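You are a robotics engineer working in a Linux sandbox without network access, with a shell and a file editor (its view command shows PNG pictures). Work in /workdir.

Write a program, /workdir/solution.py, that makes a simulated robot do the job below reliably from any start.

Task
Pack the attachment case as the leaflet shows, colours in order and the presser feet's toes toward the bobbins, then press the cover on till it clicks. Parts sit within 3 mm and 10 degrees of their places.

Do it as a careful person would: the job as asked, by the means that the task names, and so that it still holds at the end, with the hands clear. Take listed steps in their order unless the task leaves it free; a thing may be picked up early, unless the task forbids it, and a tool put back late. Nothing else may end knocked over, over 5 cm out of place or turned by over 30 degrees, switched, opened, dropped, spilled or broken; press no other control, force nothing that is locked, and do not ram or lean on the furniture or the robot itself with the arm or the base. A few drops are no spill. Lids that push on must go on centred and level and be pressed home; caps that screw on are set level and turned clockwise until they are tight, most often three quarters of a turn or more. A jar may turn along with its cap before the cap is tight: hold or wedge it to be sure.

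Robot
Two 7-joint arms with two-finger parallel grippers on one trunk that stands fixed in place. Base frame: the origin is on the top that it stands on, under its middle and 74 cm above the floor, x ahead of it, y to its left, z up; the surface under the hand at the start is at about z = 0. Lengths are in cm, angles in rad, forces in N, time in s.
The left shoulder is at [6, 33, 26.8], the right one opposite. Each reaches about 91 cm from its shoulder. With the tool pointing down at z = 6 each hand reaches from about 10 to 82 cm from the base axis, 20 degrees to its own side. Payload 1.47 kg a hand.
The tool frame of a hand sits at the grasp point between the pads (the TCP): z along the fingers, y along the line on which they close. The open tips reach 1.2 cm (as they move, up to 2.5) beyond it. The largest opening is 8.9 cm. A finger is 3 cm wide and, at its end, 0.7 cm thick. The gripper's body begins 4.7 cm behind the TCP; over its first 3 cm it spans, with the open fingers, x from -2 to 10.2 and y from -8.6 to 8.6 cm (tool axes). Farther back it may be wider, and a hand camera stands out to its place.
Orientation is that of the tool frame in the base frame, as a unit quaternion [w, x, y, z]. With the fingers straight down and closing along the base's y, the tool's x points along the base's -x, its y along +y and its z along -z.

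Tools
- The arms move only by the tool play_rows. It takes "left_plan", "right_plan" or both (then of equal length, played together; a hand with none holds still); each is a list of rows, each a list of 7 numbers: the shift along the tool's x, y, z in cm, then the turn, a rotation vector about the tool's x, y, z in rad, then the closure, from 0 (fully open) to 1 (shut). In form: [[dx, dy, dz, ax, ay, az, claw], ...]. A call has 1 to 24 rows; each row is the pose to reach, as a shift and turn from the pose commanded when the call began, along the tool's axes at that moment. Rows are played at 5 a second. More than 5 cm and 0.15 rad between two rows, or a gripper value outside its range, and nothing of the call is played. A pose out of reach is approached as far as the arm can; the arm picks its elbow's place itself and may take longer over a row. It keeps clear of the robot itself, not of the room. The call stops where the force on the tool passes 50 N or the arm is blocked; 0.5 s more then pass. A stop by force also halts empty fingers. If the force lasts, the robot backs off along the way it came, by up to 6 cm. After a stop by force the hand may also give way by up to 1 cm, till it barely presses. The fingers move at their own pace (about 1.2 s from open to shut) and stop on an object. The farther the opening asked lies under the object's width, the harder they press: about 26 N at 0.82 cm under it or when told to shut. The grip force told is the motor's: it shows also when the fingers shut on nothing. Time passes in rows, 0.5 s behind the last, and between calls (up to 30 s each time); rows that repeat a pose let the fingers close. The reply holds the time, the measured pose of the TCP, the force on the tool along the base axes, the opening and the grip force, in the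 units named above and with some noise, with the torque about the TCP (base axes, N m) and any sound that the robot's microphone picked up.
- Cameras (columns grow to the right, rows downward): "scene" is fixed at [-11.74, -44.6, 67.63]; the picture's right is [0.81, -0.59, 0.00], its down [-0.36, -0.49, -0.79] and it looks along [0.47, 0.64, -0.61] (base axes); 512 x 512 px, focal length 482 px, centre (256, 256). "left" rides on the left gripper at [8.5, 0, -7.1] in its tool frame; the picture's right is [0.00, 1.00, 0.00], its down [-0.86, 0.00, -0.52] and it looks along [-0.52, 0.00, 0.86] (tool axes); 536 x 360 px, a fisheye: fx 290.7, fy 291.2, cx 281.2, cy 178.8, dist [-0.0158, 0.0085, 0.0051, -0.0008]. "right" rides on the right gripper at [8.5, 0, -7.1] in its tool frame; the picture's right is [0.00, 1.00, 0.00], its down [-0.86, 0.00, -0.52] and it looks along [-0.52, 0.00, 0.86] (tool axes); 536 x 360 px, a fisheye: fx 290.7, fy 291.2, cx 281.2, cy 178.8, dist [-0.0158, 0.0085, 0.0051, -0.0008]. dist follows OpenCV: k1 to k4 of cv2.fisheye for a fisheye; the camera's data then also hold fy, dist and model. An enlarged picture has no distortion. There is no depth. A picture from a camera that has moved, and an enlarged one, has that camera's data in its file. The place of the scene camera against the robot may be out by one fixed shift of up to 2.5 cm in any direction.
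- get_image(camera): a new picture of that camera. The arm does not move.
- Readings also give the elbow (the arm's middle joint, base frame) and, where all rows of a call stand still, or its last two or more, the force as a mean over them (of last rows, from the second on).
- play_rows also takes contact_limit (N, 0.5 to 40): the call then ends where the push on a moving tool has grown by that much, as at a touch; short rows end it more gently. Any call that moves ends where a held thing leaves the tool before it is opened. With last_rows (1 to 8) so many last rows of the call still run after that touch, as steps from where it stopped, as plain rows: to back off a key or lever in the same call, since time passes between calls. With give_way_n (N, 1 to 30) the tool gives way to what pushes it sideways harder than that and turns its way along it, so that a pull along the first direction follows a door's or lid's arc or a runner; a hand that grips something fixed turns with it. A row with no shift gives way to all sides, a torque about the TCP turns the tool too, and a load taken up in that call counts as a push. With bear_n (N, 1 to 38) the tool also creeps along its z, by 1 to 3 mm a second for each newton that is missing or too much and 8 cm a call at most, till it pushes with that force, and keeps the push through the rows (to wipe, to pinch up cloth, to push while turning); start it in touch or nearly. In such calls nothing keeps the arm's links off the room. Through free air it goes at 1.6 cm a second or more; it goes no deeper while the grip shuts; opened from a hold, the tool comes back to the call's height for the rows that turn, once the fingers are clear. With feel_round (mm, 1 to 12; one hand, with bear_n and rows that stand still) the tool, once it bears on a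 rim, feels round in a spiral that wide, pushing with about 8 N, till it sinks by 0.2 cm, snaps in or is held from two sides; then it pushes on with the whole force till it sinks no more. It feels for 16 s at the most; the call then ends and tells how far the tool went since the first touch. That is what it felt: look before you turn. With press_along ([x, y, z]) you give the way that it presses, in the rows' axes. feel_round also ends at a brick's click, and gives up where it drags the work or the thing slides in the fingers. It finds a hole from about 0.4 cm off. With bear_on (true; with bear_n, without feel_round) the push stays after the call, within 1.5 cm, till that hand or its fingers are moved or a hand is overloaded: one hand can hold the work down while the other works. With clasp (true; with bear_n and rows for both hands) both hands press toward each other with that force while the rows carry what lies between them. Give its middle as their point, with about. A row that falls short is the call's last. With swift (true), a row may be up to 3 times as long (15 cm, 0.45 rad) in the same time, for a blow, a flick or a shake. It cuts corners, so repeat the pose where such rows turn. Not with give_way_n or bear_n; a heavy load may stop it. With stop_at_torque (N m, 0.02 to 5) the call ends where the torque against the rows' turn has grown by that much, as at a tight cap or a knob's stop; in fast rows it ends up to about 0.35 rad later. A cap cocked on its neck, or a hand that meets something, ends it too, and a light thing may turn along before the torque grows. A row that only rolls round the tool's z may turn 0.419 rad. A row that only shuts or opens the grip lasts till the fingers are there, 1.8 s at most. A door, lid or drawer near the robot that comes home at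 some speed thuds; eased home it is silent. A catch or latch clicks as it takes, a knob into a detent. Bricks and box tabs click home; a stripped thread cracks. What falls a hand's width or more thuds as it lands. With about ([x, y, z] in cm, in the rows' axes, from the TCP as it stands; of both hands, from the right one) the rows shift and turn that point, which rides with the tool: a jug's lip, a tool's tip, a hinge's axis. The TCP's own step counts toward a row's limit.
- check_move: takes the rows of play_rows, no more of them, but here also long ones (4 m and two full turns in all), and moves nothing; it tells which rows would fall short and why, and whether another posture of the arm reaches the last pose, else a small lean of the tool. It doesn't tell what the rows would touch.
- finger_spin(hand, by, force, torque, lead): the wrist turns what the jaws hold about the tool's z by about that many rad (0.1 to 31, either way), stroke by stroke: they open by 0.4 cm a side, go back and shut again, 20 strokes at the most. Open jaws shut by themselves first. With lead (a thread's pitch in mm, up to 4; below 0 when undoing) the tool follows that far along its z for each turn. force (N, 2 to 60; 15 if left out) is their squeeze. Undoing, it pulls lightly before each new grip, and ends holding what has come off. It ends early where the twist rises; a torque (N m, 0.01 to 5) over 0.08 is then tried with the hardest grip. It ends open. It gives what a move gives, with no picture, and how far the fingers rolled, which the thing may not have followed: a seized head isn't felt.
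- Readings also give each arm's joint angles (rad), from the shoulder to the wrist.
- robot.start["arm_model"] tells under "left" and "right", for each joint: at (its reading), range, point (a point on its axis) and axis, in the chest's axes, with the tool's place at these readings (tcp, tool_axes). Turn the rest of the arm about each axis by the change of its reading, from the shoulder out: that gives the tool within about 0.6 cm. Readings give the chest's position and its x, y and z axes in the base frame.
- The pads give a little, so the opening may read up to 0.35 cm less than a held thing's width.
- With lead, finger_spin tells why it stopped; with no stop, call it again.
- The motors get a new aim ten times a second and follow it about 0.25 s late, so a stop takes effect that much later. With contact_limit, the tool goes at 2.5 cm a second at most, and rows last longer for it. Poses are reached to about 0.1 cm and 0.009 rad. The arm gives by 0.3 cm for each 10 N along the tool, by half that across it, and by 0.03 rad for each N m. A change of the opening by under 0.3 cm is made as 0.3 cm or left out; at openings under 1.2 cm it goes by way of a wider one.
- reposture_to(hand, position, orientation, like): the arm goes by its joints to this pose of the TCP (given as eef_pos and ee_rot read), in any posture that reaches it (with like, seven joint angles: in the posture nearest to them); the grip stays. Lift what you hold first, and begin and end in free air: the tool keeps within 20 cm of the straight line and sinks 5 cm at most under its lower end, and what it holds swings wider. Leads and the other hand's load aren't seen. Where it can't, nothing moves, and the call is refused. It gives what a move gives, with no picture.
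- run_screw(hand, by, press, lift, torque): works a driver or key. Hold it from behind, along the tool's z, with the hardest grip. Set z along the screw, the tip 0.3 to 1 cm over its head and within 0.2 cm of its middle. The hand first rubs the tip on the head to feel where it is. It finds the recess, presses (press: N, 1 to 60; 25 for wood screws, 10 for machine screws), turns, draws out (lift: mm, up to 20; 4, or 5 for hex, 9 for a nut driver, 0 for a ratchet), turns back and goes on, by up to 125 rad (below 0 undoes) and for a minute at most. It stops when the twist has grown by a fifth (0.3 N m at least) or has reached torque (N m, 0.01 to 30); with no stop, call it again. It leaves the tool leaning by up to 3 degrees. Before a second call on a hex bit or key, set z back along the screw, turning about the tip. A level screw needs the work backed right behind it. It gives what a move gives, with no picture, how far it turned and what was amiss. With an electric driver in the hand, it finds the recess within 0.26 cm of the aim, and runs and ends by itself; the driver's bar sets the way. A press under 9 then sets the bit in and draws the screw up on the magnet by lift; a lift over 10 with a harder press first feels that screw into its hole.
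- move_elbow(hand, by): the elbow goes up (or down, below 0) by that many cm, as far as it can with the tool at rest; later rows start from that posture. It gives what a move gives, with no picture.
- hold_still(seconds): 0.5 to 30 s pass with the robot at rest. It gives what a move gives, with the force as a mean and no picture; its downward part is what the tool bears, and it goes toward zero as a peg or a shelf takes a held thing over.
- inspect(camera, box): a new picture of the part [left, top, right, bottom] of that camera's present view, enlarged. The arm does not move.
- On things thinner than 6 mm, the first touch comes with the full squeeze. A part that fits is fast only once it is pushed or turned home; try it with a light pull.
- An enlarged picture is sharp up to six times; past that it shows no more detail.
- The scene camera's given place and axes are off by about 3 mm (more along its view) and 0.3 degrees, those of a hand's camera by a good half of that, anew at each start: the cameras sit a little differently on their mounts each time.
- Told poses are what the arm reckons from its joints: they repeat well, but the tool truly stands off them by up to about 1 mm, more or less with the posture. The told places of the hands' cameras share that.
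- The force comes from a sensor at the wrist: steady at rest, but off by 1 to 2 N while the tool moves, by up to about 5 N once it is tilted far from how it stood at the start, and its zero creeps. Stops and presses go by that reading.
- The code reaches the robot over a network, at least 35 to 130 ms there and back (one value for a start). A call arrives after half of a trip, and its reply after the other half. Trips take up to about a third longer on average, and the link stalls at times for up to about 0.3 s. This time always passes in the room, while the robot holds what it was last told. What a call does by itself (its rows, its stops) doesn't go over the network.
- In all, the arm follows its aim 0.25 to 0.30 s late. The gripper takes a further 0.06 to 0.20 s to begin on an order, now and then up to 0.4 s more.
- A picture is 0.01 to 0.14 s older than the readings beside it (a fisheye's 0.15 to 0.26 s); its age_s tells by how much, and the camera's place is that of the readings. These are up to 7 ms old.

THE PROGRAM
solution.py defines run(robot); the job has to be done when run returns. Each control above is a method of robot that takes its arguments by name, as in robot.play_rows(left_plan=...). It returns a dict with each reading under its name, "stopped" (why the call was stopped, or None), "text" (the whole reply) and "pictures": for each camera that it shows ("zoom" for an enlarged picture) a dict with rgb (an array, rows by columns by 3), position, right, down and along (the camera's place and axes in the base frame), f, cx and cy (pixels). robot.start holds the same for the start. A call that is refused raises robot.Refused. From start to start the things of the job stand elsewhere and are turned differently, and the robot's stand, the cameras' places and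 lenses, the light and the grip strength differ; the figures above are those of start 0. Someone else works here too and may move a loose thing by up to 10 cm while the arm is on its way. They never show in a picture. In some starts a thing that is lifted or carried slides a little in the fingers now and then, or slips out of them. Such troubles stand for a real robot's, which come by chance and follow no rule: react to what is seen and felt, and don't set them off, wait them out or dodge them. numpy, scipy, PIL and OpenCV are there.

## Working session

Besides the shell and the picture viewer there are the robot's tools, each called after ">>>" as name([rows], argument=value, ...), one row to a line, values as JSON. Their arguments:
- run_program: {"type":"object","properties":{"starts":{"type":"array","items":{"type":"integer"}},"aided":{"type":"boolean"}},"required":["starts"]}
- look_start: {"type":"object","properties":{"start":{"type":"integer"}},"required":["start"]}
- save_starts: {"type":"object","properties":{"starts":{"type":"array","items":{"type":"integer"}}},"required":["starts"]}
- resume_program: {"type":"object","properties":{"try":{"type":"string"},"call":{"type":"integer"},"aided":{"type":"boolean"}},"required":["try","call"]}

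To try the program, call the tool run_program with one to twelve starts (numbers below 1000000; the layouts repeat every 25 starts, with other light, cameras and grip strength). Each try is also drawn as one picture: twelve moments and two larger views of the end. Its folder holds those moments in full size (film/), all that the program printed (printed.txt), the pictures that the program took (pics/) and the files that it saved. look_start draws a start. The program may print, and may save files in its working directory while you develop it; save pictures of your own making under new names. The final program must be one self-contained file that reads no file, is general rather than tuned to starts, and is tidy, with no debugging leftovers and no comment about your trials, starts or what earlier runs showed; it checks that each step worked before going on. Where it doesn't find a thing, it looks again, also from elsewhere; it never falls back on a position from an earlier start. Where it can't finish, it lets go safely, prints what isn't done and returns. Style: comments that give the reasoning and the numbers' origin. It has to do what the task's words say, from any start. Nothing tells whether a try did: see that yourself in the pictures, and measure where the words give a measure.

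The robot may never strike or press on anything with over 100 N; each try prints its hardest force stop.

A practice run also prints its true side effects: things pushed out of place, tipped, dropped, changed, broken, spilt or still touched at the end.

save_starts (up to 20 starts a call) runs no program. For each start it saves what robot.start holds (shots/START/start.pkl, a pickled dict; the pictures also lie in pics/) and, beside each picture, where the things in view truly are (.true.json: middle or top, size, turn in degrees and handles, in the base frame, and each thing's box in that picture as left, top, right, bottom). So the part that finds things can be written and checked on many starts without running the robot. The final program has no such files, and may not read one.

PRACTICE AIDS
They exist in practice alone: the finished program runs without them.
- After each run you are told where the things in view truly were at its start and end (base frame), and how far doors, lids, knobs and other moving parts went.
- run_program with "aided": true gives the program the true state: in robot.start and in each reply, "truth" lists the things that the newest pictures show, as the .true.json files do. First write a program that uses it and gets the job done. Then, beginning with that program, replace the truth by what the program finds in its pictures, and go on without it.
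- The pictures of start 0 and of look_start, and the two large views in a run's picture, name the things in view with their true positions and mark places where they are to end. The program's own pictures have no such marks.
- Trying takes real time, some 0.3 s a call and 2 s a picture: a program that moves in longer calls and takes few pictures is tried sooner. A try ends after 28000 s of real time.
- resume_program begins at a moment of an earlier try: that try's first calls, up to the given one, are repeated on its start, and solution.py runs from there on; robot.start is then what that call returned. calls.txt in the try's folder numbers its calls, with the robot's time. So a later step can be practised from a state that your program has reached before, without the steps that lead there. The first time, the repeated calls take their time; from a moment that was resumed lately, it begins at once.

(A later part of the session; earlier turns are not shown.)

```bash
cd /workdir; ls; wc -l src/*.py; cat build.py; cat src/z_debug.py
```

```text
build.py
dev.py
ex
kin_test.py
lib.py
m_case.py
m_case2.py
m_parts.py
m_parts2.py
maps.py
meas.py
meas2.py
mont.py
pics
runs
shots
solution.py
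src
start0
t_blob.py
t_cal.py
t_cal2.py
t_cls.py
t_fing.py
t_hand.py
t_off.py
tmp.py
v
  245 src/a_geom.py
  159 src/b_view.py
  191 src/c_things.py
  146 src/d_arm.py
  176 src/e_room.py
  169 src/f_find.py
  166 src/g_scout.py
  141 src/h_plan.py
  220 src/i_job.py
   13 src/z_debug.py
 1626 total
import glob,sys
mode=sys.argv[1] if len(sys.argv)>1 else 'debug'
files=sorted(glob.glob('/workdir/src/[a-y]_*.py'))
if mode=='final':
    out=''.join(l for f in files for l in open(f) if not l.rstrip().endswith('# DBG'))
else:
    out=''.join(open(f).read() for f in files+['/workdir/src/z_debug.py']+sys.argv[2:])
compile(out,'solution.py','exec')
open('/workdir/solution.py','w').write(out);print(mode,out.count('\n'),'lines')


import pickle as _pk
_LF = open("log.txt", "w"); _PF = open("z.pkl", "wb"); _ST = {"tag": "", "n": 0, "arms": []}
np.set_printoptions(suppress=True, linewidth=200, precision=3)
def log(*a):
    print("%6.1f" % max([x.time for x in _ST["arms"]] + [0]), *a, file=_LF, flush=True)
def tag(t): _ST["tag"] = t
def keep(arm, view):
    p = {k: v for k, v in view.data.items() if k != "rgb"}
    p.update(png=cv2.imencode(".png", view.data["rgb"])[1], tag=_ST["tag"], T=arm.T, mount=arm.mount, gap=arm.gap, arm=arm.name, q=arm.joints, n=_ST["n"], time=arm.time)
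    view.n = _ST["n"]; _ST["n"] += 1
    _pk.dump(p, _PF); _PF.flush()
```

```bash
cd /workdir; cat src/a_geom.py src/b_view.py src/c_things.py
```

```text
from collections import namedtuple
from functools import cached_property, lru_cache

import cv2
import numpy as np
from scipy.ndimage import gaussian_filter1d, maximum_filter1d
from scipy.optimize import least_squares
from scipy.spatial.transform import Rotation

PI = np.pi
EX, EY, EZ = np.eye(3)


# ----------------------------------------------------------------------------
# Poses: 4 x 4 matrices, lengths in cm
# ----------------------------------------------------------------------------

def pose(position=(0, 0, 0), turn=(0, 0, 0)):
    """A pose from a position and a rotation vector."""
    T = np.eye(4)
    T[:3, :3] = cv2.Rodrigues(np.asarray(turn, float))[0]
    T[:3, 3] = position
    return T


def upright(x, y, z, yaw=0.0):
    return pose((x, y, z), (0, 0, yaw))


def inverse(T):
    inv = np.eye(4)
    inv[:3, :3] = T[:3, :3].T
    inv[:3, 3] = -T[:3, :3].T @ T[:3, 3]
    return inv


def apply(T, points):
    return np.asarray(points, float) @ T[:3, :3].T + T[:3, 3]


def turn_of(T):
    return Rotation.from_matrix(T[:3, :3]).as_rotvec()


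def yaw_of(T):
    return np.arctan2(T[1, 0] - T[0, 1], T[0, 0] + T[1, 1])


def lean_of(T):
    return np.arccos(np.clip(T[2, 2], -1, 1))


def shifted(T, by):
    """The same pose moved along the base axes."""
    return pose(by) @ T


def between(a, b, cm, rad=0.13):
    """Even steps from pose a (left out) to pose b; play_rows takes 0.15 rad a row at most."""
    shift, turn = b[:3, 3] - a[:3, 3], turn_of(inverse(a) @ b)
    n = int(max(norm(shift) / cm, norm(turn) / rad)) + 1
    return [shifted(a @ pose(turn=turn * k / n), shift * k / n) for k in range(1, n + 1)]


def wrap(angle):
    return (angle + PI) % (2 * PI) - PI


def norm(v):
    return np.linalg.norm(v, axis=-1)


def unit(v):
    return v / (norm(v)[..., None] + 1e-12)


# ----------------------------------------------------------------------------
# Shapes: sampled edges for the camera, simple solids for hiding and clearance
# ----------------------------------------------------------------------------

# Weights of an edge as an outline and as a crease. A rounded crease is only a soft
# band with a wandering highlight; an inner corner can never be an outline.
SHARP, SOFT, OUTLINE, INNER = (1, 1), (1, 0.15), (1, 0), (0, 1)


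class Shape:
    """A thing's edges and solids in its own frame (origin under its middle).

    Each edge sample holds its point, its direction, the normals of the two
    faces that meet there, the radius it is rounded with, and two weights:
    for when it shows as an outline (one face in view) and as a crease (both).
    """

    def __init__(self, step):
        self.step = step
        self.edges = np.zeros((0, 15))
        self.solids = []

    def _add(self, point, along, face_a, face_b, radius, shows):
        n = len(point)
        columns = [np.broadcast_to(v, (n, 3)) for v in (point, along, face_a, face_b)]
        self.edges = np.vstack([self.edges, np.hstack(columns + [np.tile([radius, *shows], (n, 1))])])

    def line(self, a, b, face_a, face_b, radius=0.0, shows=SOFT):
        a, b = np.array(a, float), np.array(b, float)
        length = norm(b - a)
        # The ends are left out: corners are blunt and confuse the edge search.
        trim = min(radius + 0.4 * self.step, length / 2) / length
        t = np.linspace(trim, 1 - trim, max(2, round(length / self.step)))
        axis = a + t[:, None] * (b - a) - radius * (np.array(face_a) + face_b)
        self._add(axis, (b - a) / length, face_a, face_b, radius, shows)

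    def rim(self, x, y, w, l, z, face, radius=0.0, hole=False, shows=SOFT):
        """The four level edges of a rectangle whose level face looks along face."""
        for out, side, a, b in ((EX, EY, w, l), (EY, EX, l, w)):
            for sign in (-1, 1):
                middle = np.array([x, y, z]) + sign * out * a / 2
                wall = -sign * out if hole else sign * out
                self.line(middle - side * b / 2, middle + side * b / 2, wall, face, radius, shows)

    def posts(self, x, y, w, l, z0, z1, radius=0.0):
        for i in (-1, 1):
            for j in (-1, 1):
                corner = (x + i * w / 2, y + j * l / 2)
                self.line((*corner, z0), (*corner, z1), i * EX, j * EY, radius)

    def block(self, x, y, w, l, z0, z1, radius=0.0):
        """A box; one that starts above z = 0 stands on another and has no lower rim."""
        self.rim(x, y, w, l, z1, EZ, radius)
        if z0 == 0:
            self.rim(x, y, w, l, z0, -EZ, radius)
        self.posts(x, y, w, l, z0, z1, radius)
        self.box(x, y, w, l, z0, z1)

    def ring(self, x, y, r, z, face_a, face_b, shows=SHARP):
        """A level circle; its faces are given as (outward, upward)."""
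        n = max(10, round(2 * PI * r / self.step))
        angle = np.arange(n) * 2 * PI / n
        out = np.stack([np.cos(angle), np.sin(angle), 0 * angle], 1)
        faces = [unit(out * f[0] + EZ * f[1]) for f in (face_a, face_b)]
        self._add(out * r + (x, y, z), np.cross(EZ, out), *faces, 0.0, shows)

    def cone(self, x, y, r0, r1, z0, z1):
        self.solids.append(("cone", x, y, r0, r1, z0, z1))

    def box(self, x, y, w, l, z0, z1):
        self.solids.append(("box", x, y, w / 2, l / 2, z0, z1))

    def lathe(self, *profile):
        """A turned body from (radius, height, weights of that ring), bottom to top."""
        pairs = list(zip(profile, profile[1:]))
        faces = [(0, -1)] + [(b[1] - a[1], a[0] - b[0]) for a, b in pairs] + [(0, 1)]
        for i, (r, z, shows) in enumerate(profile):
            self.ring(0, 0, r, z, faces[i], faces[i + 1], shows)
        for a, b in pairs:
            self.cone(0, 0, a[0], b[0], a[1], b[1])

    def corners(self):
        """For each solid, points whose convex hull it is."""
        square = np.array([(-1, -1), (-1, 1), (1, 1), (1, -1)])
        circle = np.array([(np.cos(a), np.sin(a)) for a in np.arange(16) * PI / 8])
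        for kind, x, y, a, b, z0, z1 in self.solids:
            ends = (square * (a, b),) * 2 if kind == "box" else (circle * a, circle * b)
            yield np.vstack([np.c_[end + (x, y), np.full(len(end), z)] for end, z in zip(ends, (z0, z1))])

    @cached_property
    def bounds(self):
        points = np.vstack(list(self.corners()))
        return points.min(0), points.max(0)

    def skin(self, step):
        """Points about step apart on the solids' surfaces."""
        points = []
        for kind, x, y, a, b, z0, z1 in self.solids:
            spread = [np.linspace(-1, 1, int(size / step) + 2) for size in (2 * a, 2 * b, z1 - z0)]
            if kind == "box":
                grid = np.stack(np.meshgrid(*spread), -1).reshape(-1, 3)
                grid = grid[abs(grid).max(1) > 0.999] * (a, b, 1)
            else:
                angle, t = (v.ravel() for v in np.meshgrid(np.arange(0, 2 * PI, step / max(a, b)), spread[2]))
                r = a + (b - a) * (t + 1) / 2
                grid = np.c_[r * np.cos(angle), r * np.sin(angle), t]
            points.append(grid * (1, 1, (z1 - z0) / 2) + (x, y, (z0 + z1) / 2))
        return np.vstack(points)

    def distance(self, points):
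        """Distance of points from the solids, below 0 inside."""
        best = np.full(points.shape[:-1], np.inf)
        for kind, x, y, a, b, z0, z1 in self.solids:
            dx, dy, z = points[..., 0] - x, points[..., 1] - y, points[..., 2]
            gaps = [abs(z - (z0 + z1) / 2) - (z1 - z0) / 2]
            if kind == "box":
                gaps += [abs(dx) - a, abs(dy) - b]
            else:
                gaps.append(np.hypot(dx, dy) - a - (b - a) * np.clip((z - z0) / (z1 - z0), 0, 1))
            outside = np.sqrt(sum(np.maximum(g, 0) ** 2 for g in gaps))
            best = np.minimum(best, outside + np.minimum(np.maximum.reduce(gaps), 0))
        return best

    def outline(self, eye):
        """Points, directions and weights of all edges as seen from eye; hidden ones weigh 0."""
        point, along, face_a, face_b = (self.edges[:, i:i + 3] for i in (0, 3, 6, 9))
        radius, as_outline, as_crease = self.edges[:, 12:].T
        sight = unit(eye - point)
        front_a, front_b = (face_a * sight).sum(1) > 0, (face_b * sight).sum(1) > 0
        crease = front_a & front_b
        # A rounded outline lies where the sight grazes it.
        graze = unit(np.cross(along, sight))
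        graze *= np.sign((graze * (face_a + face_b)).sum(1))[:, None]
        point = point + radius[:, None] * np.where(crease[:, None], unit(face_a + face_b), graze)
        weight = crease * as_crease + (front_a ^ front_b) * as_outline
        # The solids have sharp corners, so sight lines start from just outside them.
        start = point + 0.6 * radius[:, None] * (face_a + face_b)
        for flank, way, shows in self._flanks(eye):
            point, start, along = np.vstack([point, flank]), np.vstack([start, flank]), np.vstack([along, way])
            weight = np.append(weight, np.full(len(flank), shows))
        return point, along, weight * ~self.blocks(start, eye, 0.012)

    def _flanks(self, eye):
        """The two straight outlines of each cone: where the sight is tangent to it."""
        for kind, x, y, r0, r1, z0, z1 in self.solids:
            if kind == "cone":
                t = np.linspace(0.1, 0.9, max(2, round((z1 - z0) / self.step)))[:, None]
                cosine = (r0 + (r1 - r0) * (eye[2] - z0) / (z1 - z0)) / (np.hypot(eye[0] - x, eye[1] - y) + 1e-9)
                for side in (-1, 1):
                    angle = np.arctan2(eye[1] - y, eye[0] - x) + side * np.arccos(np.clip(cosine, -1, 1))
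                    out = np.array([np.cos(angle), np.sin(angle), 0])
                    a, b = out * r0 + (x, y, z0), out * r1 + (x, y, z1)
                    yield a + t * (b - a), np.tile(unit(b - a), (len(t), 1)), float(abs(cosine) < 0.9)

    def blocks(self, points, eye, depth):
        """Whether the sight from each point to the eye runs deeper than depth through a solid."""
        ray = eye - points + 1e-9
        hit = np.zeros(len(points), bool)
        for kind, x, y, a, b, z0, z1 in self.solids:
            half = np.array([*((a, b) if kind == "box" else [max(a, b)] * 2), (z1 - z0) / 2]) - depth
            ends = (np.array([-half, half])[:, None] + (x, y, (z0 + z1) / 2) - points) / ray
            enter, leave = np.maximum(ends.min(0).max(1), 0), np.minimum(ends.max(0).min(1), 1)
            through = enter < leave
            if kind == "cone":
                p = points[:, None] + ray[:, None] * np.linspace(enter, leave, 9).T[..., None]
                radius = a + (b - a) * (p[..., 2] - z0) / (z1 - z0)
                through &= (np.hypot(p[..., 0] - x, p[..., 1] - y) < radius - depth).any(1)
            hit |= through
        return hit


# ----------------------------------------------------------------------------
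# Pictures, and fitting a shape's edges to them
# ----------------------------------------------------------------------------

class View:
    """A picture, its camera's pose, and the (shape, pose) pairs known to stand in the way."""

    def __init__(self, picture, camera, screens=()):
        self.data = picture
        self.image = picture["rgb"].astype(np.float32)
        self.smooth = cv2.GaussianBlur(self.image, (0, 0), 1.0)
        self.camera = camera
        self.screens = list(screens)
        self._lines = {}

    @property
    def eye(self):
        return self.camera[:3, 3]

    def pixels(self, points):
        """Array coordinates (column, row) of points; the told centre counts from a pixel's corner."""
        c = (np.asarray(points, float) - self.eye) @ self.camera[:3, :3]
        if self.data.get("model") == "fisheye":
            r = np.hypot(c[..., 0], c[..., 1]) + 1e-9
            angle = np.minimum(np.arctan2(r, c[..., 2]), 1.5)
            scale = angle * np.polyval([*self.data["dist"][::-1], 1], angle ** 2) / r
        else:
            scale = 1 / np.maximum(c[..., 2], 1e-3)
        focal = (self.data["f"], self.data.get("fy", self.data["f"]))
        return c[..., :2] * scale[..., None] * focal + (self.data["cx"] - 0.5, self.data["cy"] - 0.5)

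    def inside(self, uv, border=0):
        rows, columns = self.image.shape[:2]
        return ((uv >= border) & (uv <= (columns - 1 - border, rows - 1 - border))).all(-1)

    def sample(self, uv):
        uv = uv.astype(np.float32)
        return cv2.remap(self.image, uv[..., 0], uv[..., 1], cv2.INTER_LINEAR,
                         borderMode=cv2.BORDER_REPLICATE)

    def scale_at(self, point):
        """Pixels per cm at a point."""
        return self.data["f"] / norm(point - self.eye)

    def sees(self, points):
        """Which points are in the picture and, with 0.3 mm to spare, behind none of the screens."""
        seen = self.inside(self.pixels(points), 4)
        for shape, T in self.screens:
            back = inverse(T)
            seen &= ~shape.blocks(apply(back, points), apply(back, self.eye), -0.03)
        return seen

    def edges_of(self, shape, T):
        """A posed shape's visible edges: points, pixels, normals in the picture, weights."""
        point, along, weight = shape.outline(apply(inverse(T), self.eye))
        point, along, weight = apply(T, point[weight > 0]), along[weight > 0] @ T[:3, :3].T, weight[weight > 0]
        seen = self.sees(point)
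        point, along, uv = point[seen], along[seen], self.pixels(point[seen])
        run = self.pixels(point + 0.01 * along) - uv
        # An edge that is seen end-on is short in the picture, and counts as little.
        length = np.minimum(norm(run) / (0.01 * self.scale_at(point)), 1)
        return point, uv, unit(run)[:, ::-1] * (1, -1), weight[seen] * length

    def nearest_edges(self, uv, normal, reach):
        """Offset (px) along each normal to the likeliest edge, and its strength from 0 to 1."""
        t = np.arange(-int(2.5 * reach + 4), int(2.5 * reach + 4) + 1)
        lines = uv[:, None] + normal[:, None] * t[:, None]
        along = (normal[:, ::-1] * (-1, 1))[:, None]
        # Three parallel lines, 2 px apart, average the grain out.
        profile = sum(self.sample(lines + k * along) for k in (-2, 0, 2)) / 3
        slope = norm(gaussian_filter1d(profile, 1.0, axis=1, order=1))
        peak = (slope[:, 1:-1] >= slope[:, :-2]) & (slope[:, 1:-1] > slope[:, 2:])
        merit = peak * (edge_strength(slope) * slope ** 0.3)[:, 1:-1] * np.exp(-t[1:-1] ** 2 / (2 * reach ** 2))
        row, i = np.arange(len(uv)), merit.argmax(1) + 1
        left, top, right = slope[row, i - 1], slope[row, i], slope[row, i + 1]
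        offset = t[i] + np.clip(0.5 * (left - right) / np.minimum(left - 2 * top + right, -1e-6), -1, 1)
        return offset, edge_strength(top) * (merit.max(1) > 0)

    def line_field(self, blur):
        """Per pixel, the nearby edges' strength times exp(2i * their normal's angle).

        Doubling the angle makes light-to-dark equal dark-to-light (bare metal shows
        both), and lets clutter of all directions cancel.
        """
        blur = round(max(blur, 1.0), 1)
        if blur not in self._lines:
            gx, gy = (cv2.Sobel(self.smooth, cv2.CV_32F, i, 1 - i, scale=1 / 8) for i in (1, 0))
            doubled = ((gx + 1j * gy) ** 2).sum(2)
            slope = np.sqrt(abs(doubled))
            crest = slope / (cv2.dilate(slope, np.ones((3, 3))) + 1e-6)
            field = doubled / (abs(doubled) + 1e-6) * edge_strength(slope) * crest ** 4
            real, imag = (cv2.GaussianBlur(part.astype(np.float32), (0, 0), blur) for part in (field.real, field.imag))
            self._lines[blur] = (real + 1j * imag) * blur
        return self._lines[blur]


def edge_strength(slope):
    """Grain makes slopes of about 1 grey level a pixel, true edges 4 and more."""
    return slope ** 2 / (slope ** 2 + 3.0 ** 2)


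def support(shape, T, view):
    """The share of a posed shape's visible edges that the picture bears out."""
    point, uv, normal, weight = view.edges_of(shape, T)
    if weight.sum() < 5:
        return 0.0
    # The shapes are true to about 0.15 mm, the edge finder to a pixel.
    slack = np.hypot(1.0, 0.015 * view.scale_at(T[:3, 3]))
    offset, strength = view.nearest_edges(uv, normal, slack)
    return (weight * strength * np.exp(-(offset / slack) ** 2 / 2)).sum() / weight.sum()


def fit(shape, start, view, spread, reach, frame=None):
    """The pose near start at which the shape's edges lie on the picture's.

    spread: how far (cm, rad) it may be off along and about the axes of frame.
    reach: how far (cm) edges are sought at first; this narrows to a pixel or two.
    """
    frame = start if frame is None else frame
    local, scale = inverse(frame) @ start, view.scale_at(start[:3, 3])
    x, stiffness = np.zeros(6), 1 / np.array(spread, float) ** 2
    last = np.hypot(1.0, 0.012 * scale)
    for pixels in [*np.geomspace(max(reach * scale, last), last, 7), last]:
        point, uv, normal, weight = view.edges_of(shape, frame @ pose(x[:3], x[3:]) @ local)
        if len(point) < 6:
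            break
        offset, strength = view.nearest_edges(uv, normal, pixels)
        # Neighbouring samples err together, so each counts as no better than the reach.
        weight = weight * strength / (1 + (offset / (0.6 * pixels)) ** 2) / pixels ** 2
        axes = frame[:3, :3].T
        lever = point - apply(frame, x[:3])
        moves = [*axes, *(np.cross(axis, lever) for axis in axes)]
        J = np.stack([((view.pixels(point + 1e-4 * m) - uv) * normal).sum(1) / 1e-4 for m in moves], 1)
        x += np.linalg.solve(J.T @ (weight[:, None] * J) + np.diag(stiffness), J.T @ (weight * offset) - stiffness * x)
    return frame @ pose(x[:3], x[3:]) @ local


def scan(shape, poses, view, span, step, directions=(EX, EY)):
    """Each pose slid by up to span along the directions to where it suits the picture best.

    Returns (score, pose) pairs, the best first. Over such short slides the
    outline keeps its look, so it is only shifted in the picture.
    """
    field = view.line_field(0.7 * step * view.scale_at(poses[0][:3, 3]))
    steps = np.arange(-round(span / step), round(span / step) + 1) * step
    slides = np.stack(np.meshgrid(*[steps] * len(directions)), -1).reshape(-1, len(directions)) @ directions
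    found = []
    for T in poses:
        point, uv, normal, weight = view.edges_of(shape, T)
        if weight.sum() < 5:
            continue
        middle = point.mean(0)
        at = np.rint(uv + (view.pixels(middle + slides) - view.pixels(middle))[:, None]).astype(int)
        lines = field[np.clip(at[..., 1], 0, field.shape[0] - 1), np.clip(at[..., 0], 0, field.shape[1] - 1)]
        score = (lines @ (weight * (normal[:, 0] - 1j * normal[:, 1]) ** 2)).real / weight.sum()
        found.append((score.max(), shifted(T, slides[score.argmax()])))
    return sorted(found, key=lambda pair: -pair[0])


# ----------------------------------------------------------------------------
# The things of the job. All sizes are measured from enlarged hand-camera views.
# ----------------------------------------------------------------------------

FOAM_TOP, POCKET_FLOOR, PEG_TOP, BASE_TOP = 1.57, 1.22, 2.5, 1.0
POCKET_PLAY = 0.06  # between a part and each wall of its pocket


def bobbin_shape():
    shape = Shape(0.1)
    shape.lathe((1.043, 0, SHARP), (1.043, 0.9, SHARP))
    for z, face in ((0, -1), (0.9, 1)):
        shape.ring(0, 0, 0.31, z, (-1, 0), (0, face))
    return shape


def foot_shape(width, length):
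    """A sole with a needle slot in its toe (toward -y) and a forked shank near its heel."""
    shape = Shape(0.1)
    y, slot, fork = length / 2 - 0.85, 0.105, 0.175
    shape.block(0, 0, width, length, 0, 0.4, 0.09)
    shape.rim(0, y, 0.8, 1.0, 2.4, EZ, 0.055)
    shape.posts(0, y, 0.8, 1.0, 0.4, 2.4, 0.055)
    shape.box(0, y, 0.8, 1.0, 0.4, 1.5)
    shape.rim(0, y, 0.8, 2 * fork, 1.5, EZ, shows=SHARP)
    for side in (-1, 1):
        shape.box(0, y + side * (0.5 + fork) / 2, 0.8, 0.5 - fork, 1.5, 2.4)
        shape.line((-0.4, y + side * fork, 2.4), (0.4, y + side * fork, 2.4), -side * EY, EZ, shows=SHARP)
        for other in (-1, 1):
            prong = (0.4 * other, y + side * fork)
            shape.line((*prong, 1.5), (*prong, 2.4), -side * EY, other * EX, shows=SHARP)
            z = 0.2 + 0.2 * other
            shape.line((side * slot, -length / 2, z), (side * slot, -0.21, z), -side * EX, other * EZ, shows=SHARP)
    return shape


def bobbin_case_shape():
    shape = Shape(0.1)
    shape.lathe((1.15, 0.1, SHARP), (1.15, 1.06, OUTLINE), (0.95, 1.36, SHARP))
    shape.block(0, 0, 1.8, 0.5, 1.36, 1.48, 0.04)
    return shape


def pack_shape():
    shape = Shape(0.12)
    shape.block(0, 0, 4.8, 2.2, 0, 1.5, 0.07)
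    return shape


def oil_shape():
    shape = Shape(0.12)
    shape.lathe((1.3, 0.1, SHARP), (1.3, 2.4, SHARP), (0.65, 3.0, INNER), (0.65, 3.6, OUTLINE), (0.2, 4.2, SHARP))
    return shape


def guide_shape():
    shape = Shape(0.1)
    shape.block(0, 0, 1.9, 3.4, 0, 0.57, 0.09)
    shape.block(0, 0, 1.2, 2.6, 0.57, 1.6, 0.11)
    return shape


def cover_shape():
    """Of the clear shell only the top's rim shows well, and it hides nothing."""
    shape = Shape(0.5)
    shape.rim(0, 0, 20.16, 13.85, 5.2, EZ, shows=SHARP)
    shape.step = 0.15
    shape.block(0, 0, 6.9, 1.58, 5.2, 7.0, 0.29)
    shape.rim(0, 0, 6.9, 1.58, 5.22, -EZ, 0.29)
    return shape


def leaflet_shape():
    """An A3 card that leans back by 27 degrees, from the middle of its foot; its prop ends 19.3 cm behind."""
    shape = Shape(1.0)
    top, front = np.array([0, 13.5, 26.5]), unit(np.array([0, -26.5, 13.5]))
    for end, out in ((0 * top, -unit(top)), (top, unit(top))):
        shape.line(end - 21 * EX, end + 21 * EX, front, out, shows=SHARP)
    for side in (-1, 1):
        shape.line(side * 21 * EX, top + side * 21 * EX, front, side * EX, shows=SHARP)
    return shape


def leaflet_body():
    """The leaflet as a stair of boxes, 0.5 cm too large for the error of its pose."""
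    shape = Shape(1.0)
    for z in np.arange(0, 27, 3):
        front = z * 13.5 / 26.5 - 0.5
        shape.box(0, (front + 19.8) / 2, 43, 19.8 - front, z, z + 3)
    return shape


def case_shape(parts):
    """The case with the edges of those seats that are still empty."""
    shape = Shape(0.5)
    shape.block(0, 0, 21, 14.6, 0, BASE_TOP, 0.12)
    shape.rim(0, 0, 19.6, 13.2, FOAM_TOP, EZ, shows=OUTLINE)
    shape.step = 0.25
    for part in parts:
        x, y, z = part.seat[:3, 3]
        # A pale floor shows against the dark foam: up to the near rim, and to the foot of the far wall.
        if part.packed:
            continue
        if z == FOAM_TOP:
            shape.ring(x, y, 0.157, PEG_TOP, (1, 1), (0, 1))
        elif part.shape.solids[0][0] == "cone":
            radius = part.shape.solids[0][3] + POCKET_PLAY
            shape.ring(x, y, radius, FOAM_TOP, (-1, 0), (0, 1), OUTLINE)
            shape.ring(x, y, radius, POCKET_FLOOR, (-1, 0), (0, 1), INNER)
        else:
            size = 2 * (np.array(part.shape.solids[0][3:5]) + POCKET_PLAY)
            shape.rim(x, y, *size, FOAM_TOP, EZ, hole=True, shows=OUTLINE)
            shape.rim(x, y, *size, POCKET_FLOOR, EZ, hole=True, shows=INNER)
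    return shape


class Part:
    """A thing to be put on the case.

    seat: its pose in the case's frame (x to the robot's right, y away from it).
    alike: the turn about z after which it looks the same; 0 if it is round.
    holds: (direction the jaws close in, width there), 'None' being any direction.
    pinch: the point between the fingertips, in its own frame.
    shown: how far toward the camera it is held from the fingers' middle, lest they hide it.
    """

    def __init__(self, name, shape, seat, alike, holds, pinch, hue=None, shown=0.0):
        self.name, self.shape, self.seat = name, shape, pose(seat)
        self.alike, self.holds, self.pinch, self.hue = alike, holds, np.array(pinch, float), hue
        self.body, self.shown = shape, shown
        self.T, self.merit = None, 0.0
        self.packed = False

    @property
    def middle(self):
        return np.array([0, 0, self.shape.solids[-1][6] / 2])


def job_parts():
    """The parts in the leaflet's order, with the seats that it shows for them."""
    parts = []
    for i, (colour, hue) in enumerate((("red", 0), ("yellow", 50), ("green", 140), ("blue", 220))):
        parts.append(Part(colour + " bobbin", bobbin_shape(), (-7.5 + 3.6 * i, -4.5, FOAM_TOP), 0,
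                          [(None, 2.1)], (0, 0, 0.2), hue))
    for name, x, size, hue in (("zip", -7.7, (1.1, 3.6), None), ("gliding", -4.1, (1.6, 3.0), None),
                               ("hemming", -0.5, (2.2, 2.5), 42)):
        parts.append(Part(name + " foot", foot_shape(*size), (x, -0.2, POCKET_FLOOR), 2 * PI,
                          [(PI / 2, 1.0), (0, 0.8)], (0, size[1] / 2 - 0.85, 0.9), hue, 0.8))
    for y in (-4.3, -0.3):
        parts.append(Part("bobbin case", bobbin_case_shape(), (7.4, y, POCKET_FLOOR), PI,
                          [(None, 2.3)], (0, 0, 0.5)))
    for colour, x, hue in (("orange", -6.4, 25), ("purple", -0.2, 280)):
        parts.append(Part(colour + " needle pack", pack_shape(), (x, 4.4, POCKET_FLOOR), PI,
                          [(PI / 2, 2.2), (0, 4.8)], (0, 0, 0.55), hue))
    parts.append(Part("oil bottle", oil_shape(), (7.0, 4.0, POCKET_FLOOR), 0, [(None, 2.6)], (0, 0, 0.7), 50))
    parts.append(Part("seam guide", guide_shape(), (3.4, -0.2, POCKET_FLOOR), PI,
                      [(0, 1.2), (PI / 2, 2.6)], (0, 0, 0.75), None, 0.7))
    return parts


def job_cover():
    cover = Part("cover", cover_shape(), (0, 0, BASE_TOP), PI, [(PI / 2, 1.6), (0, 6.9)], (0, 0, 5.4), 220)
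    cover.body = Shape(1)
    cover.body.box(0, 0, 20.4, 14, 0, 5.2)
    cover.body.box(0, 0, 6.9, 1.6, 5.2, 7.0)
    return cover


def job_case():
    case = Part("case", None, (0, 0, 0), 2 * PI, [], (0, 0, 0))
    case.body = Shape(1)
    case.body.box(0, 0, 21, 14.6, 0, FOAM_TOP)
    case.body.box(-2.1, -4.5, 11.4, 0.6, FOAM_TOP, PEG_TOP)
    return case


def tip_reach(gap):
    """How far the fingertips reach beyond the TCP: they swing on 5.5 cm links, 1.24 when open."""
    return 1.24 + np.sqrt(5.5 ** 2 - (gap / 2 - 0.9) ** 2) - 4.204


def gripper_shape(gap):
    """Fingertips, fingers, knuckles, body and camera in the tool frame."""
    shape, tip = Shape(1), tip_reach(gap)
    for side in (-1, 1):
        for width, thick, z0, z1 in ((3, 0.75, tip - 1.25, tip), (3, 1.4, tip - 4, tip - 1.25), (3.4, 4.2, -4.7, tip - 4)):
            shape.box(0, side * (gap + thick) / 2, width, thick, z0, z1)
    shape.box(0, 0, 7, 10.4, -12, -4.7)
    return shape
```

```bash
cd /workdir; cat src/d_arm.py src/e_room.py
```

```text
# ----------------------------------------------------------------------------
# An arm with its hand and camera
# ----------------------------------------------------------------------------

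OPEN = 8.9
# The hand camera in the tool frame, as described: it looks 31 degrees in toward the fingers.
MOUNT = pose((8.5, 0, -7.1), (0, -0.5428, 0)) @ pose(turn=(0, 0, PI / 2))


class Mishap(Exception):
    """A step did not work out; the job looks again and goes on from what it then sees."""


def hand_pose(position, yaw, tilt=0.0):
    """Fingers down, the camera looking toward yaw; a tilt of 0.54 turns its view straight down."""
    return upright(*position, yaw) @ pose(turn=(0, PI + tilt, 0))


def heading(T):
    """The yaw of hand_pose: the line on which the jaws close stays about level."""
    return np.arctan2(-T[0, 1], T[1, 1])


class Arm:
    def __init__(self, robot, name):
        self.robot, self.name = robot, name
        model, chest = robot.start["arm_model"][name], np.array(robot.start["chest position"])
        self.pivots, self.axes = np.array(model["point"]) + chest, np.array(model["axis"])
        self.zero, self.limits = np.array(model["at"]), np.array(model["range"]).T
        self.home = pose(model["tcp"] + chest)
        self.home[:3, :3] = Rotation.from_matrix(np.transpose(model["tool_axes"])).as_matrix()
        self.shoulder = self.pivots[0]
        self.side = np.sign(self.shoulder[1])
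        self.mount, self.calibrated, self.parked = MOUNT, False, False
        self.asked = OPEN
        self.read(robot.start)

    def read(self, reply):
        w, x, y, z = reply[self.name + "_ee_rot"]
        self.T = pose(reply[self.name + "_eef_pos"], Rotation.from_quat([x, y, z, w]).as_rotvec())
        self.joints = np.array(reply[self.name + "_joint angles"])
        self.gap = reply[self.name + "_finger_gap"]
        self.force = np.array(reply[self.name + "_contact_force"])
        self.stopped = reply["stopped"]
        self.heard = str(reply.get("heard") or "")
        self.time = reply["time"]  # DBG
        if self.stopped or self.heard: log(self.name, "STOP", self.stopped, "HEARD", self.heard, "at", self.T[:3, 3].round(2), "gap", self.gap, "F", self.force)  # DBG

    def chain(self, joints):
        """The tool's pose and the joints' pivots and axes at these joint angles."""
        R, shift = np.eye(3), np.zeros(3)
        pivots, axes = np.empty((7, 3)), np.empty((7, 3))
        for i, angle in enumerate(joints - self.zero):
            pivots[i], axes[i] = R @ self.pivots[i] + shift, R @ self.axes[i]
            R = R @ cv2.Rodrigues(self.axes[i] * angle)[0]
            shift = pivots[i] - R @ self.pivots[i]
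        T = pose(shift)
        T[:3, :3] = R
        return T @ self.home, pivots, axes

    def solve(self, joints, goal):
        """The joint angles at a nearby goal, or None. Like the robot, it moves the joints least."""
        for _ in range(8):
            T, pivots, axes = self.chain(joints)
            # 30 cm, about a link's length, weigh as much as one rad.
            error = np.r_[(goal - T)[:3, 3] / 30, cv2.Rodrigues(goal[:3, :3] @ T[:3, :3].T)[0].ravel()]
            if norm(error) < 0.003:
                # 0.12 rad off the stops: at a stop the robot would swing its elbow out instead.
                return joints if (abs(joints - self.limits.mean(0)) < np.ptp(self.limits, axis=0) / 2 - 0.12).all() else None
            J = np.vstack([np.cross(axes, T[:3, 3] - pivots).T / 30, axes.T])
            joints = joints + J.T @ np.linalg.solve(J @ J.T + 1e-4 * np.eye(6), error)
        return None

    def links(self, joints):
        """Middles of balls that, 7 cm in radius, take in the arm from shoulder to flange."""
        _, pivots, axes = self.chain(joints)
        bend = pivots[4] + axes[4] * (axes[4] @ (pivots[3] - pivots[4]))
        knots = (pivots[1], pivots[2], pivots[3], bend, pivots[4], pivots[6])
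        return np.vstack([np.linspace(a, b, n) for a, b, n in zip(knots, knots[1:], (5, 2, 2, 7, 3))])

    def bearing(self, T):
        return np.arctan2(T[1, 3] - self.shoulder[1], T[0, 3] - self.shoulder[0])

    def twist(self, T):
        """About the last joint's angle: 0 with the camera on the far side, at its stop near pi."""
        return wrap(heading(T) - self.bearing(T) - PI)

    def rows(self, start, poses):
        closure = float(np.clip(1 - self.asked / OPEN, 0, 1))
        steps = [inverse(start) @ T for T in poses]
        return {self.name + "_plan": [[*map(float, (*S[:3, 3], *turn_of(S))), closure] for S in steps]}

    def play(self, poses, **options):
        """Runs through the poses, a row each; returns why it was stopped, or None."""
        # 20 rows a call keep a call's turn under half a circle.
        for first in range(0, len(poses), 20):
            lead_in = between(self.T, poses[first], 4.9, 0.145)
            if len(lead_in) > 2:
                raise Mishap("the arm fell short of its way")
            self.read(self.robot.play_rows(**self.rows(self.T, lead_in + poses[first + 1:first + 20]), **options))
            if self.stopped:
                return self.stopped
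        return None

    def follow(self, poses):
        """A move through free air; a row at rest at its end lets the arm settle."""
        if self.play(poses + poses[-1:]):
            raise Mishap("the move was stopped: " + self.stopped)
        if norm((self.T - poses[-1])[:3, 3]) > 0.6:
            raise Mishap("the arm fell short of its goal")

    def land(self, goal):
        """Arrives within 0.2 mm. The robot ignores a last 1 mm or 0.009 rad, so the last row is longer."""
        near = shifted(goal, 0.3 * EZ) @ pose(turn=(0, 0, 0.025))
        self.follow(between(self.T, near, 1.5) + [goal, goal])

    def set_gap(self, gap):
        self.asked = min(gap, OPEN)
        self.play([self.T] * 3)

    def would_follow(self, *legs):
        """Asks the robot, which knows its reach and its own body best; it takes 24 rows."""
        picks = [leg[i] for leg in legs for i in np.unique(np.linspace(0, len(leg) - 1, 11).astype(int))]
        reply = self.robot.check_move(**self.rows(self.T, picks))
        if "every row is in reach" not in reply["text"]: log("check", reply["text"][:400])  # DBG
        return "fall short" not in reply["text"]

    def view(self, picture):
        # The told camera pose is off by more than the tool's pose with the mount behind it.
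        view = View(picture, self.T @ self.mount, [(gripper_shape(self.gap), self.T)])
        keep(self, view)  # DBG
        return view

    def look(self):
        return self.view(self.robot.get_image(camera=self.name)["pictures"][self.name])

    def zoom(self, point, radius):
        """An enlarged picture of a ball round a point, as far as the camera has it in view."""
        whole = View(self.robot.start["pictures"][self.name], self.T @ self.mount)
        middle, half = whole.pixels(point), radius * whole.scale_at(point)
        size = np.array(whole.image.shape[1::-1]) - 1
        middle = np.clip(middle, 4, size - 4)
        box = np.r_[np.maximum(middle - half, 0), np.minimum(middle + half, size)]
        return self.view(self.robot.inspect(camera=self.name, box=[int(v) for v in box])["pictures"]["zoom"])


# ----------------------------------------------------------------------------
# The room, and ways through it
# ----------------------------------------------------------------------------

LINK = 8.5  # kept free round the arm's middle line: 7 cm of housing and 1.5 to spare
ROW = 2.5  # cm a row in transit, which is 12 cm a second
CELL, CORNER, CELLS = 0.5, np.array([-20, -110]), (240, 440)  # the grid of all maps; x runs down the rows


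def cell_of(points):
    index = np.rint((points[..., :2] - CORNER) / CELL).astype(int)
    return np.clip(index[..., 0], 0, CELLS[0] - 1), np.clip(index[..., 1], 0, CELLS[1] - 1)


def cell_points(z):
    rows, columns = np.indices(CELLS)
    return np.dstack([rows * CELL + CORNER[0], columns * CELL + CORNER[1], np.full(CELLS, z)])


def disc(radius):
    n = round(radius / CELL)
    return (np.hypot(*np.mgrid[-n:n + 1, -n:n + 1]) < n + 0.5).astype(np.uint8)


def stand_shape():
    """The robot's own fixed parts: the mast with its plate, and the arms' columns."""
    shape = Shape(1)
    shape.cone(0, 0, 4.9, 4.9, 0, 7)
    shape.box(-3, 0, 18.6, 5, 0, 9.3)
    shape.box(-5, 0, 14.6, 5, 9.3, 60)
    for y in (-33, 33):
        shape.cone(6, y, 6.4, 6.4, 0, 18)
        shape.cone(6, y, 9.5, 9.5, 18, 34)
    return shape


@lru_cache(maxsize=None)
def hand_points(gap, step):
    """Points on the hand, at most step apart on its fingers."""
    bulk = Shape(1)
    bulk.box(7, 0, 7, 8, -10.5, -5.7)
    bulk.cone(0, 0, 7, 7, -18, -13)
    fingers = gripper_shape(gap).skin(step)
    coarse = gripper_shape(gap).skin(1.4)
    return np.vstack([fingers[fingers[:, 2] > -2], coarse[coarse[:, 2] <= -2], bulk.skin(1.4)])


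class Room:
    def __init__(self, arms, things):
        self.arms, self.things = arms, things
        self.fixtures = [(stand_shape(), np.eye(4))]
        # Walls may stand just beyond what the arms now take up, until table is seen farther out.
        taken = np.vstack([self.balls(arm) for arm in arms])
        self.low, self.high = taken[:, :2].min(0) - LINK, taken[:, :2].max(0) + LINK
        self.low[0] = -np.inf

    @staticmethod
    def balls(arm, joints=None):
        joints = arm.joints if joints is None else joints
        return np.vstack([arm.links(joints), apply(arm.chain(joints)[0], [(3, 0, -8), (0, 0, -3)])])

    def bodies(self, but):
        return self.fixtures + [(t.body, t.T) for t in self.things if t.T is not None and t not in but]

    def widen(self, chart):
        """Moves the walls out to the table's visible edge, less 3 cm of green glow on their feet."""
        table = chart.main_table()[:, :2]
        if len(table):
            self.low, self.high = np.minimum(self.low, table.min(0) + 3), np.maximum(self.high, table.max(0) - 3)

    def other(self, arm):
        return next(a for a in self.arms if a is not arm)

    def heights(self, but, margin):
        """A map of the highest thing within margin of each cell."""
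        heights = np.zeros(CELLS, np.float32)
        solids = [apply(T, corners) for shape, T in self.bodies(but) for corners in shape.corners()]
        for solid in sorted(solids, key=lambda points: points[:, 2].max()):
            hull = cv2.convexHull(np.stack(cell_of(solid)[::-1], 1).astype(np.int32))
            cv2.fillConvexPoly(heights, hull, float(solid[:, 2].max()))
        return cv2.dilate(heights, disc(margin))

    def clearance(self, points, but):
        """Least distance of the points from the bodies and the walls, up to 2 cm."""
        least = min(2.0, (points[:, :2] - self.low).min(), (self.high - points[:, :2]).min())
        for shape, T in self.bodies(but):
            local, (low, high) = apply(inverse(T), points), shape.bounds
            near = local[((local > low - 2) & (local < high + 2)).all(1)]
            least = shape.distance(near).min(initial=least)
        return least

    def rollout(self, arm, joints, poses):
        """The joint angles after the poses; None if the arm can't follow or would come near something."""
        other = self.balls(self.other(arm))
        before = self.balls(arm, joints)
        balls = []
        for T in poses:
            joints = arm.solve(joints, T)
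            if joints is None:
                return None
            balls.append(self.balls(arm, joints))

        def room_left(b):
            links = b[..., :-2, :]
            gaps = [(links[..., :2] - self.low).min(), (self.high - links[..., :2]).min(),
                    norm(b[..., None, :] - other).min() - 7]
            return np.array(gaps + [shape.distance(apply(inverse(T), links)).min() for shape, T in self.fixtures[1:]])

        # Where the arm is closer than that to begin with, it only must not close in further.
        return joints if (room_left(np.array(balls)) >= np.minimum(room_left(before) - 0.1, LINK)).all() else None

    def route(self, arm, start, joints, goal, points, floor, but=()):
        """The poses of a way from start to goal and the joint angles at its end, or None.

        The hand's and its load's points stay above floor, and 1 cm above what they
        pass over; of the bowed ways and timings of the wrist's turn the lowest wins.
        """
        heights = np.maximum(self.heights(but, 1.5) + 1.0, floor)
        ways = []
        for bow in (0, 7, -7, 15, -15, 26, -26):
            for turning in ((0, 1), (0, 0.35), (0.65, 1), (0.35, 0.65)):
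                poses = level_way(arm, start, joints, goal, bow, turning)
                placed = points @ poses[:, :3, :3].transpose(0, 2, 1) + poses[:, None, :3, 3]
                if (placed[..., :2] < self.low + 1).any() or (placed[..., :2] > self.high - 1).any():
                    continue
                lift = np.maximum((heights[cell_of(placed)] - placed[..., 2]).max(1), 0)
                # The arm lags by a row or two and cuts corners, so it rises that much sooner.
                lift = maximum_filter1d(lift, 5, mode="nearest")
                poses[:, 2, 3] += lift
                ways.append((len(poses) + 0.15 * lift.sum() + lift.max(), poses))
            if ways and min(cost - len(poses) for cost, poses in ways) < 6:
                break
        for cost, poses in sorted(ways, key=lambda way: way[0])[:10]:
            knots = [start, *poses, goal]
            # The map knows no overhangs, so the way down to the goal is checked against the bodies.
            if any(self.clearance(apply(T, points), but) < 0.2 for T in between(poses[-1], goal, 3)):
                continue
            legs = [between(a, b, 1.4 * ROW, 0.14) for a, b in zip(knots, knots[1:]) if abs(a - b).max() > 0.002]
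            poses = sum(legs, []) or [goal]
            end = self.rollout(arm, joints, poses)
            if end is not None:
                return poses, end
        return None


def level_way(arm, start, joints, goal, bow, turning):
    """Poses a row apart on a line bowed sideways by bow; the wrist turns in the given part of it."""
    t = np.linspace(0, 1, 41)
    a, b = start[:3, 3], goal[:3, 3]
    # A hand that only turns on the spot bows toward or away from the robot.
    aside = unit(np.cross(EZ, b - a + 0.5 * EY))
    points = a + np.outer(t, b - a) + bow * np.outer(np.sin(PI * t), aside)
    # The last joint tells which way round the wrist stands; it can't pass through pi.
    first = arm.side * joints[6] + wrap(arm.twist(start) - arm.side * joints[6])
    turned = np.interp(t, turning, (0, 1))
    bearing = np.unwrap(np.arctan2(*(points - arm.shoulder)[:, 1::-1].T))
    yaw = bearing + PI + first + turned * (arm.twist(goal) - first)
    leans = [turn_of(inverse(hand_pose(a, heading(T))) @ T) for T in (start, goal)]
    lean = leans[0] + np.outer(turned, leans[1] - leans[0])
    turn = np.hypot(np.diff(yaw), norm(np.diff(lean, axis=0)))
    rows = np.r_[0, np.cumsum(np.maximum(norm(np.diff(points, axis=0)) / ROW, turn / 0.13) + 1e-6)]
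    at = np.linspace(0, rows[-1], int(rows[-1]) + 2)
    samples = np.array([np.interp(at, rows, column) for column in np.c_[points, yaw, lean].T]).T
    return np.array([hand_pose(s[:3], s[3]) @ pose(turn=s[4:]) for s in samples])


def travel(room, arm, goal, floor=8.5):
    """Takes an empty hand to goal if there is a way; its tips stay above floor, over all that is loose."""
    way = room.route(arm, arm.T, arm.joints, goal, hand_points(round(arm.asked, 1), 1.0), floor)
    if way is None or not arm.would_follow(way[0]):
        return False
    arm.parked = False
    arm.follow(way[0])
    return True
```

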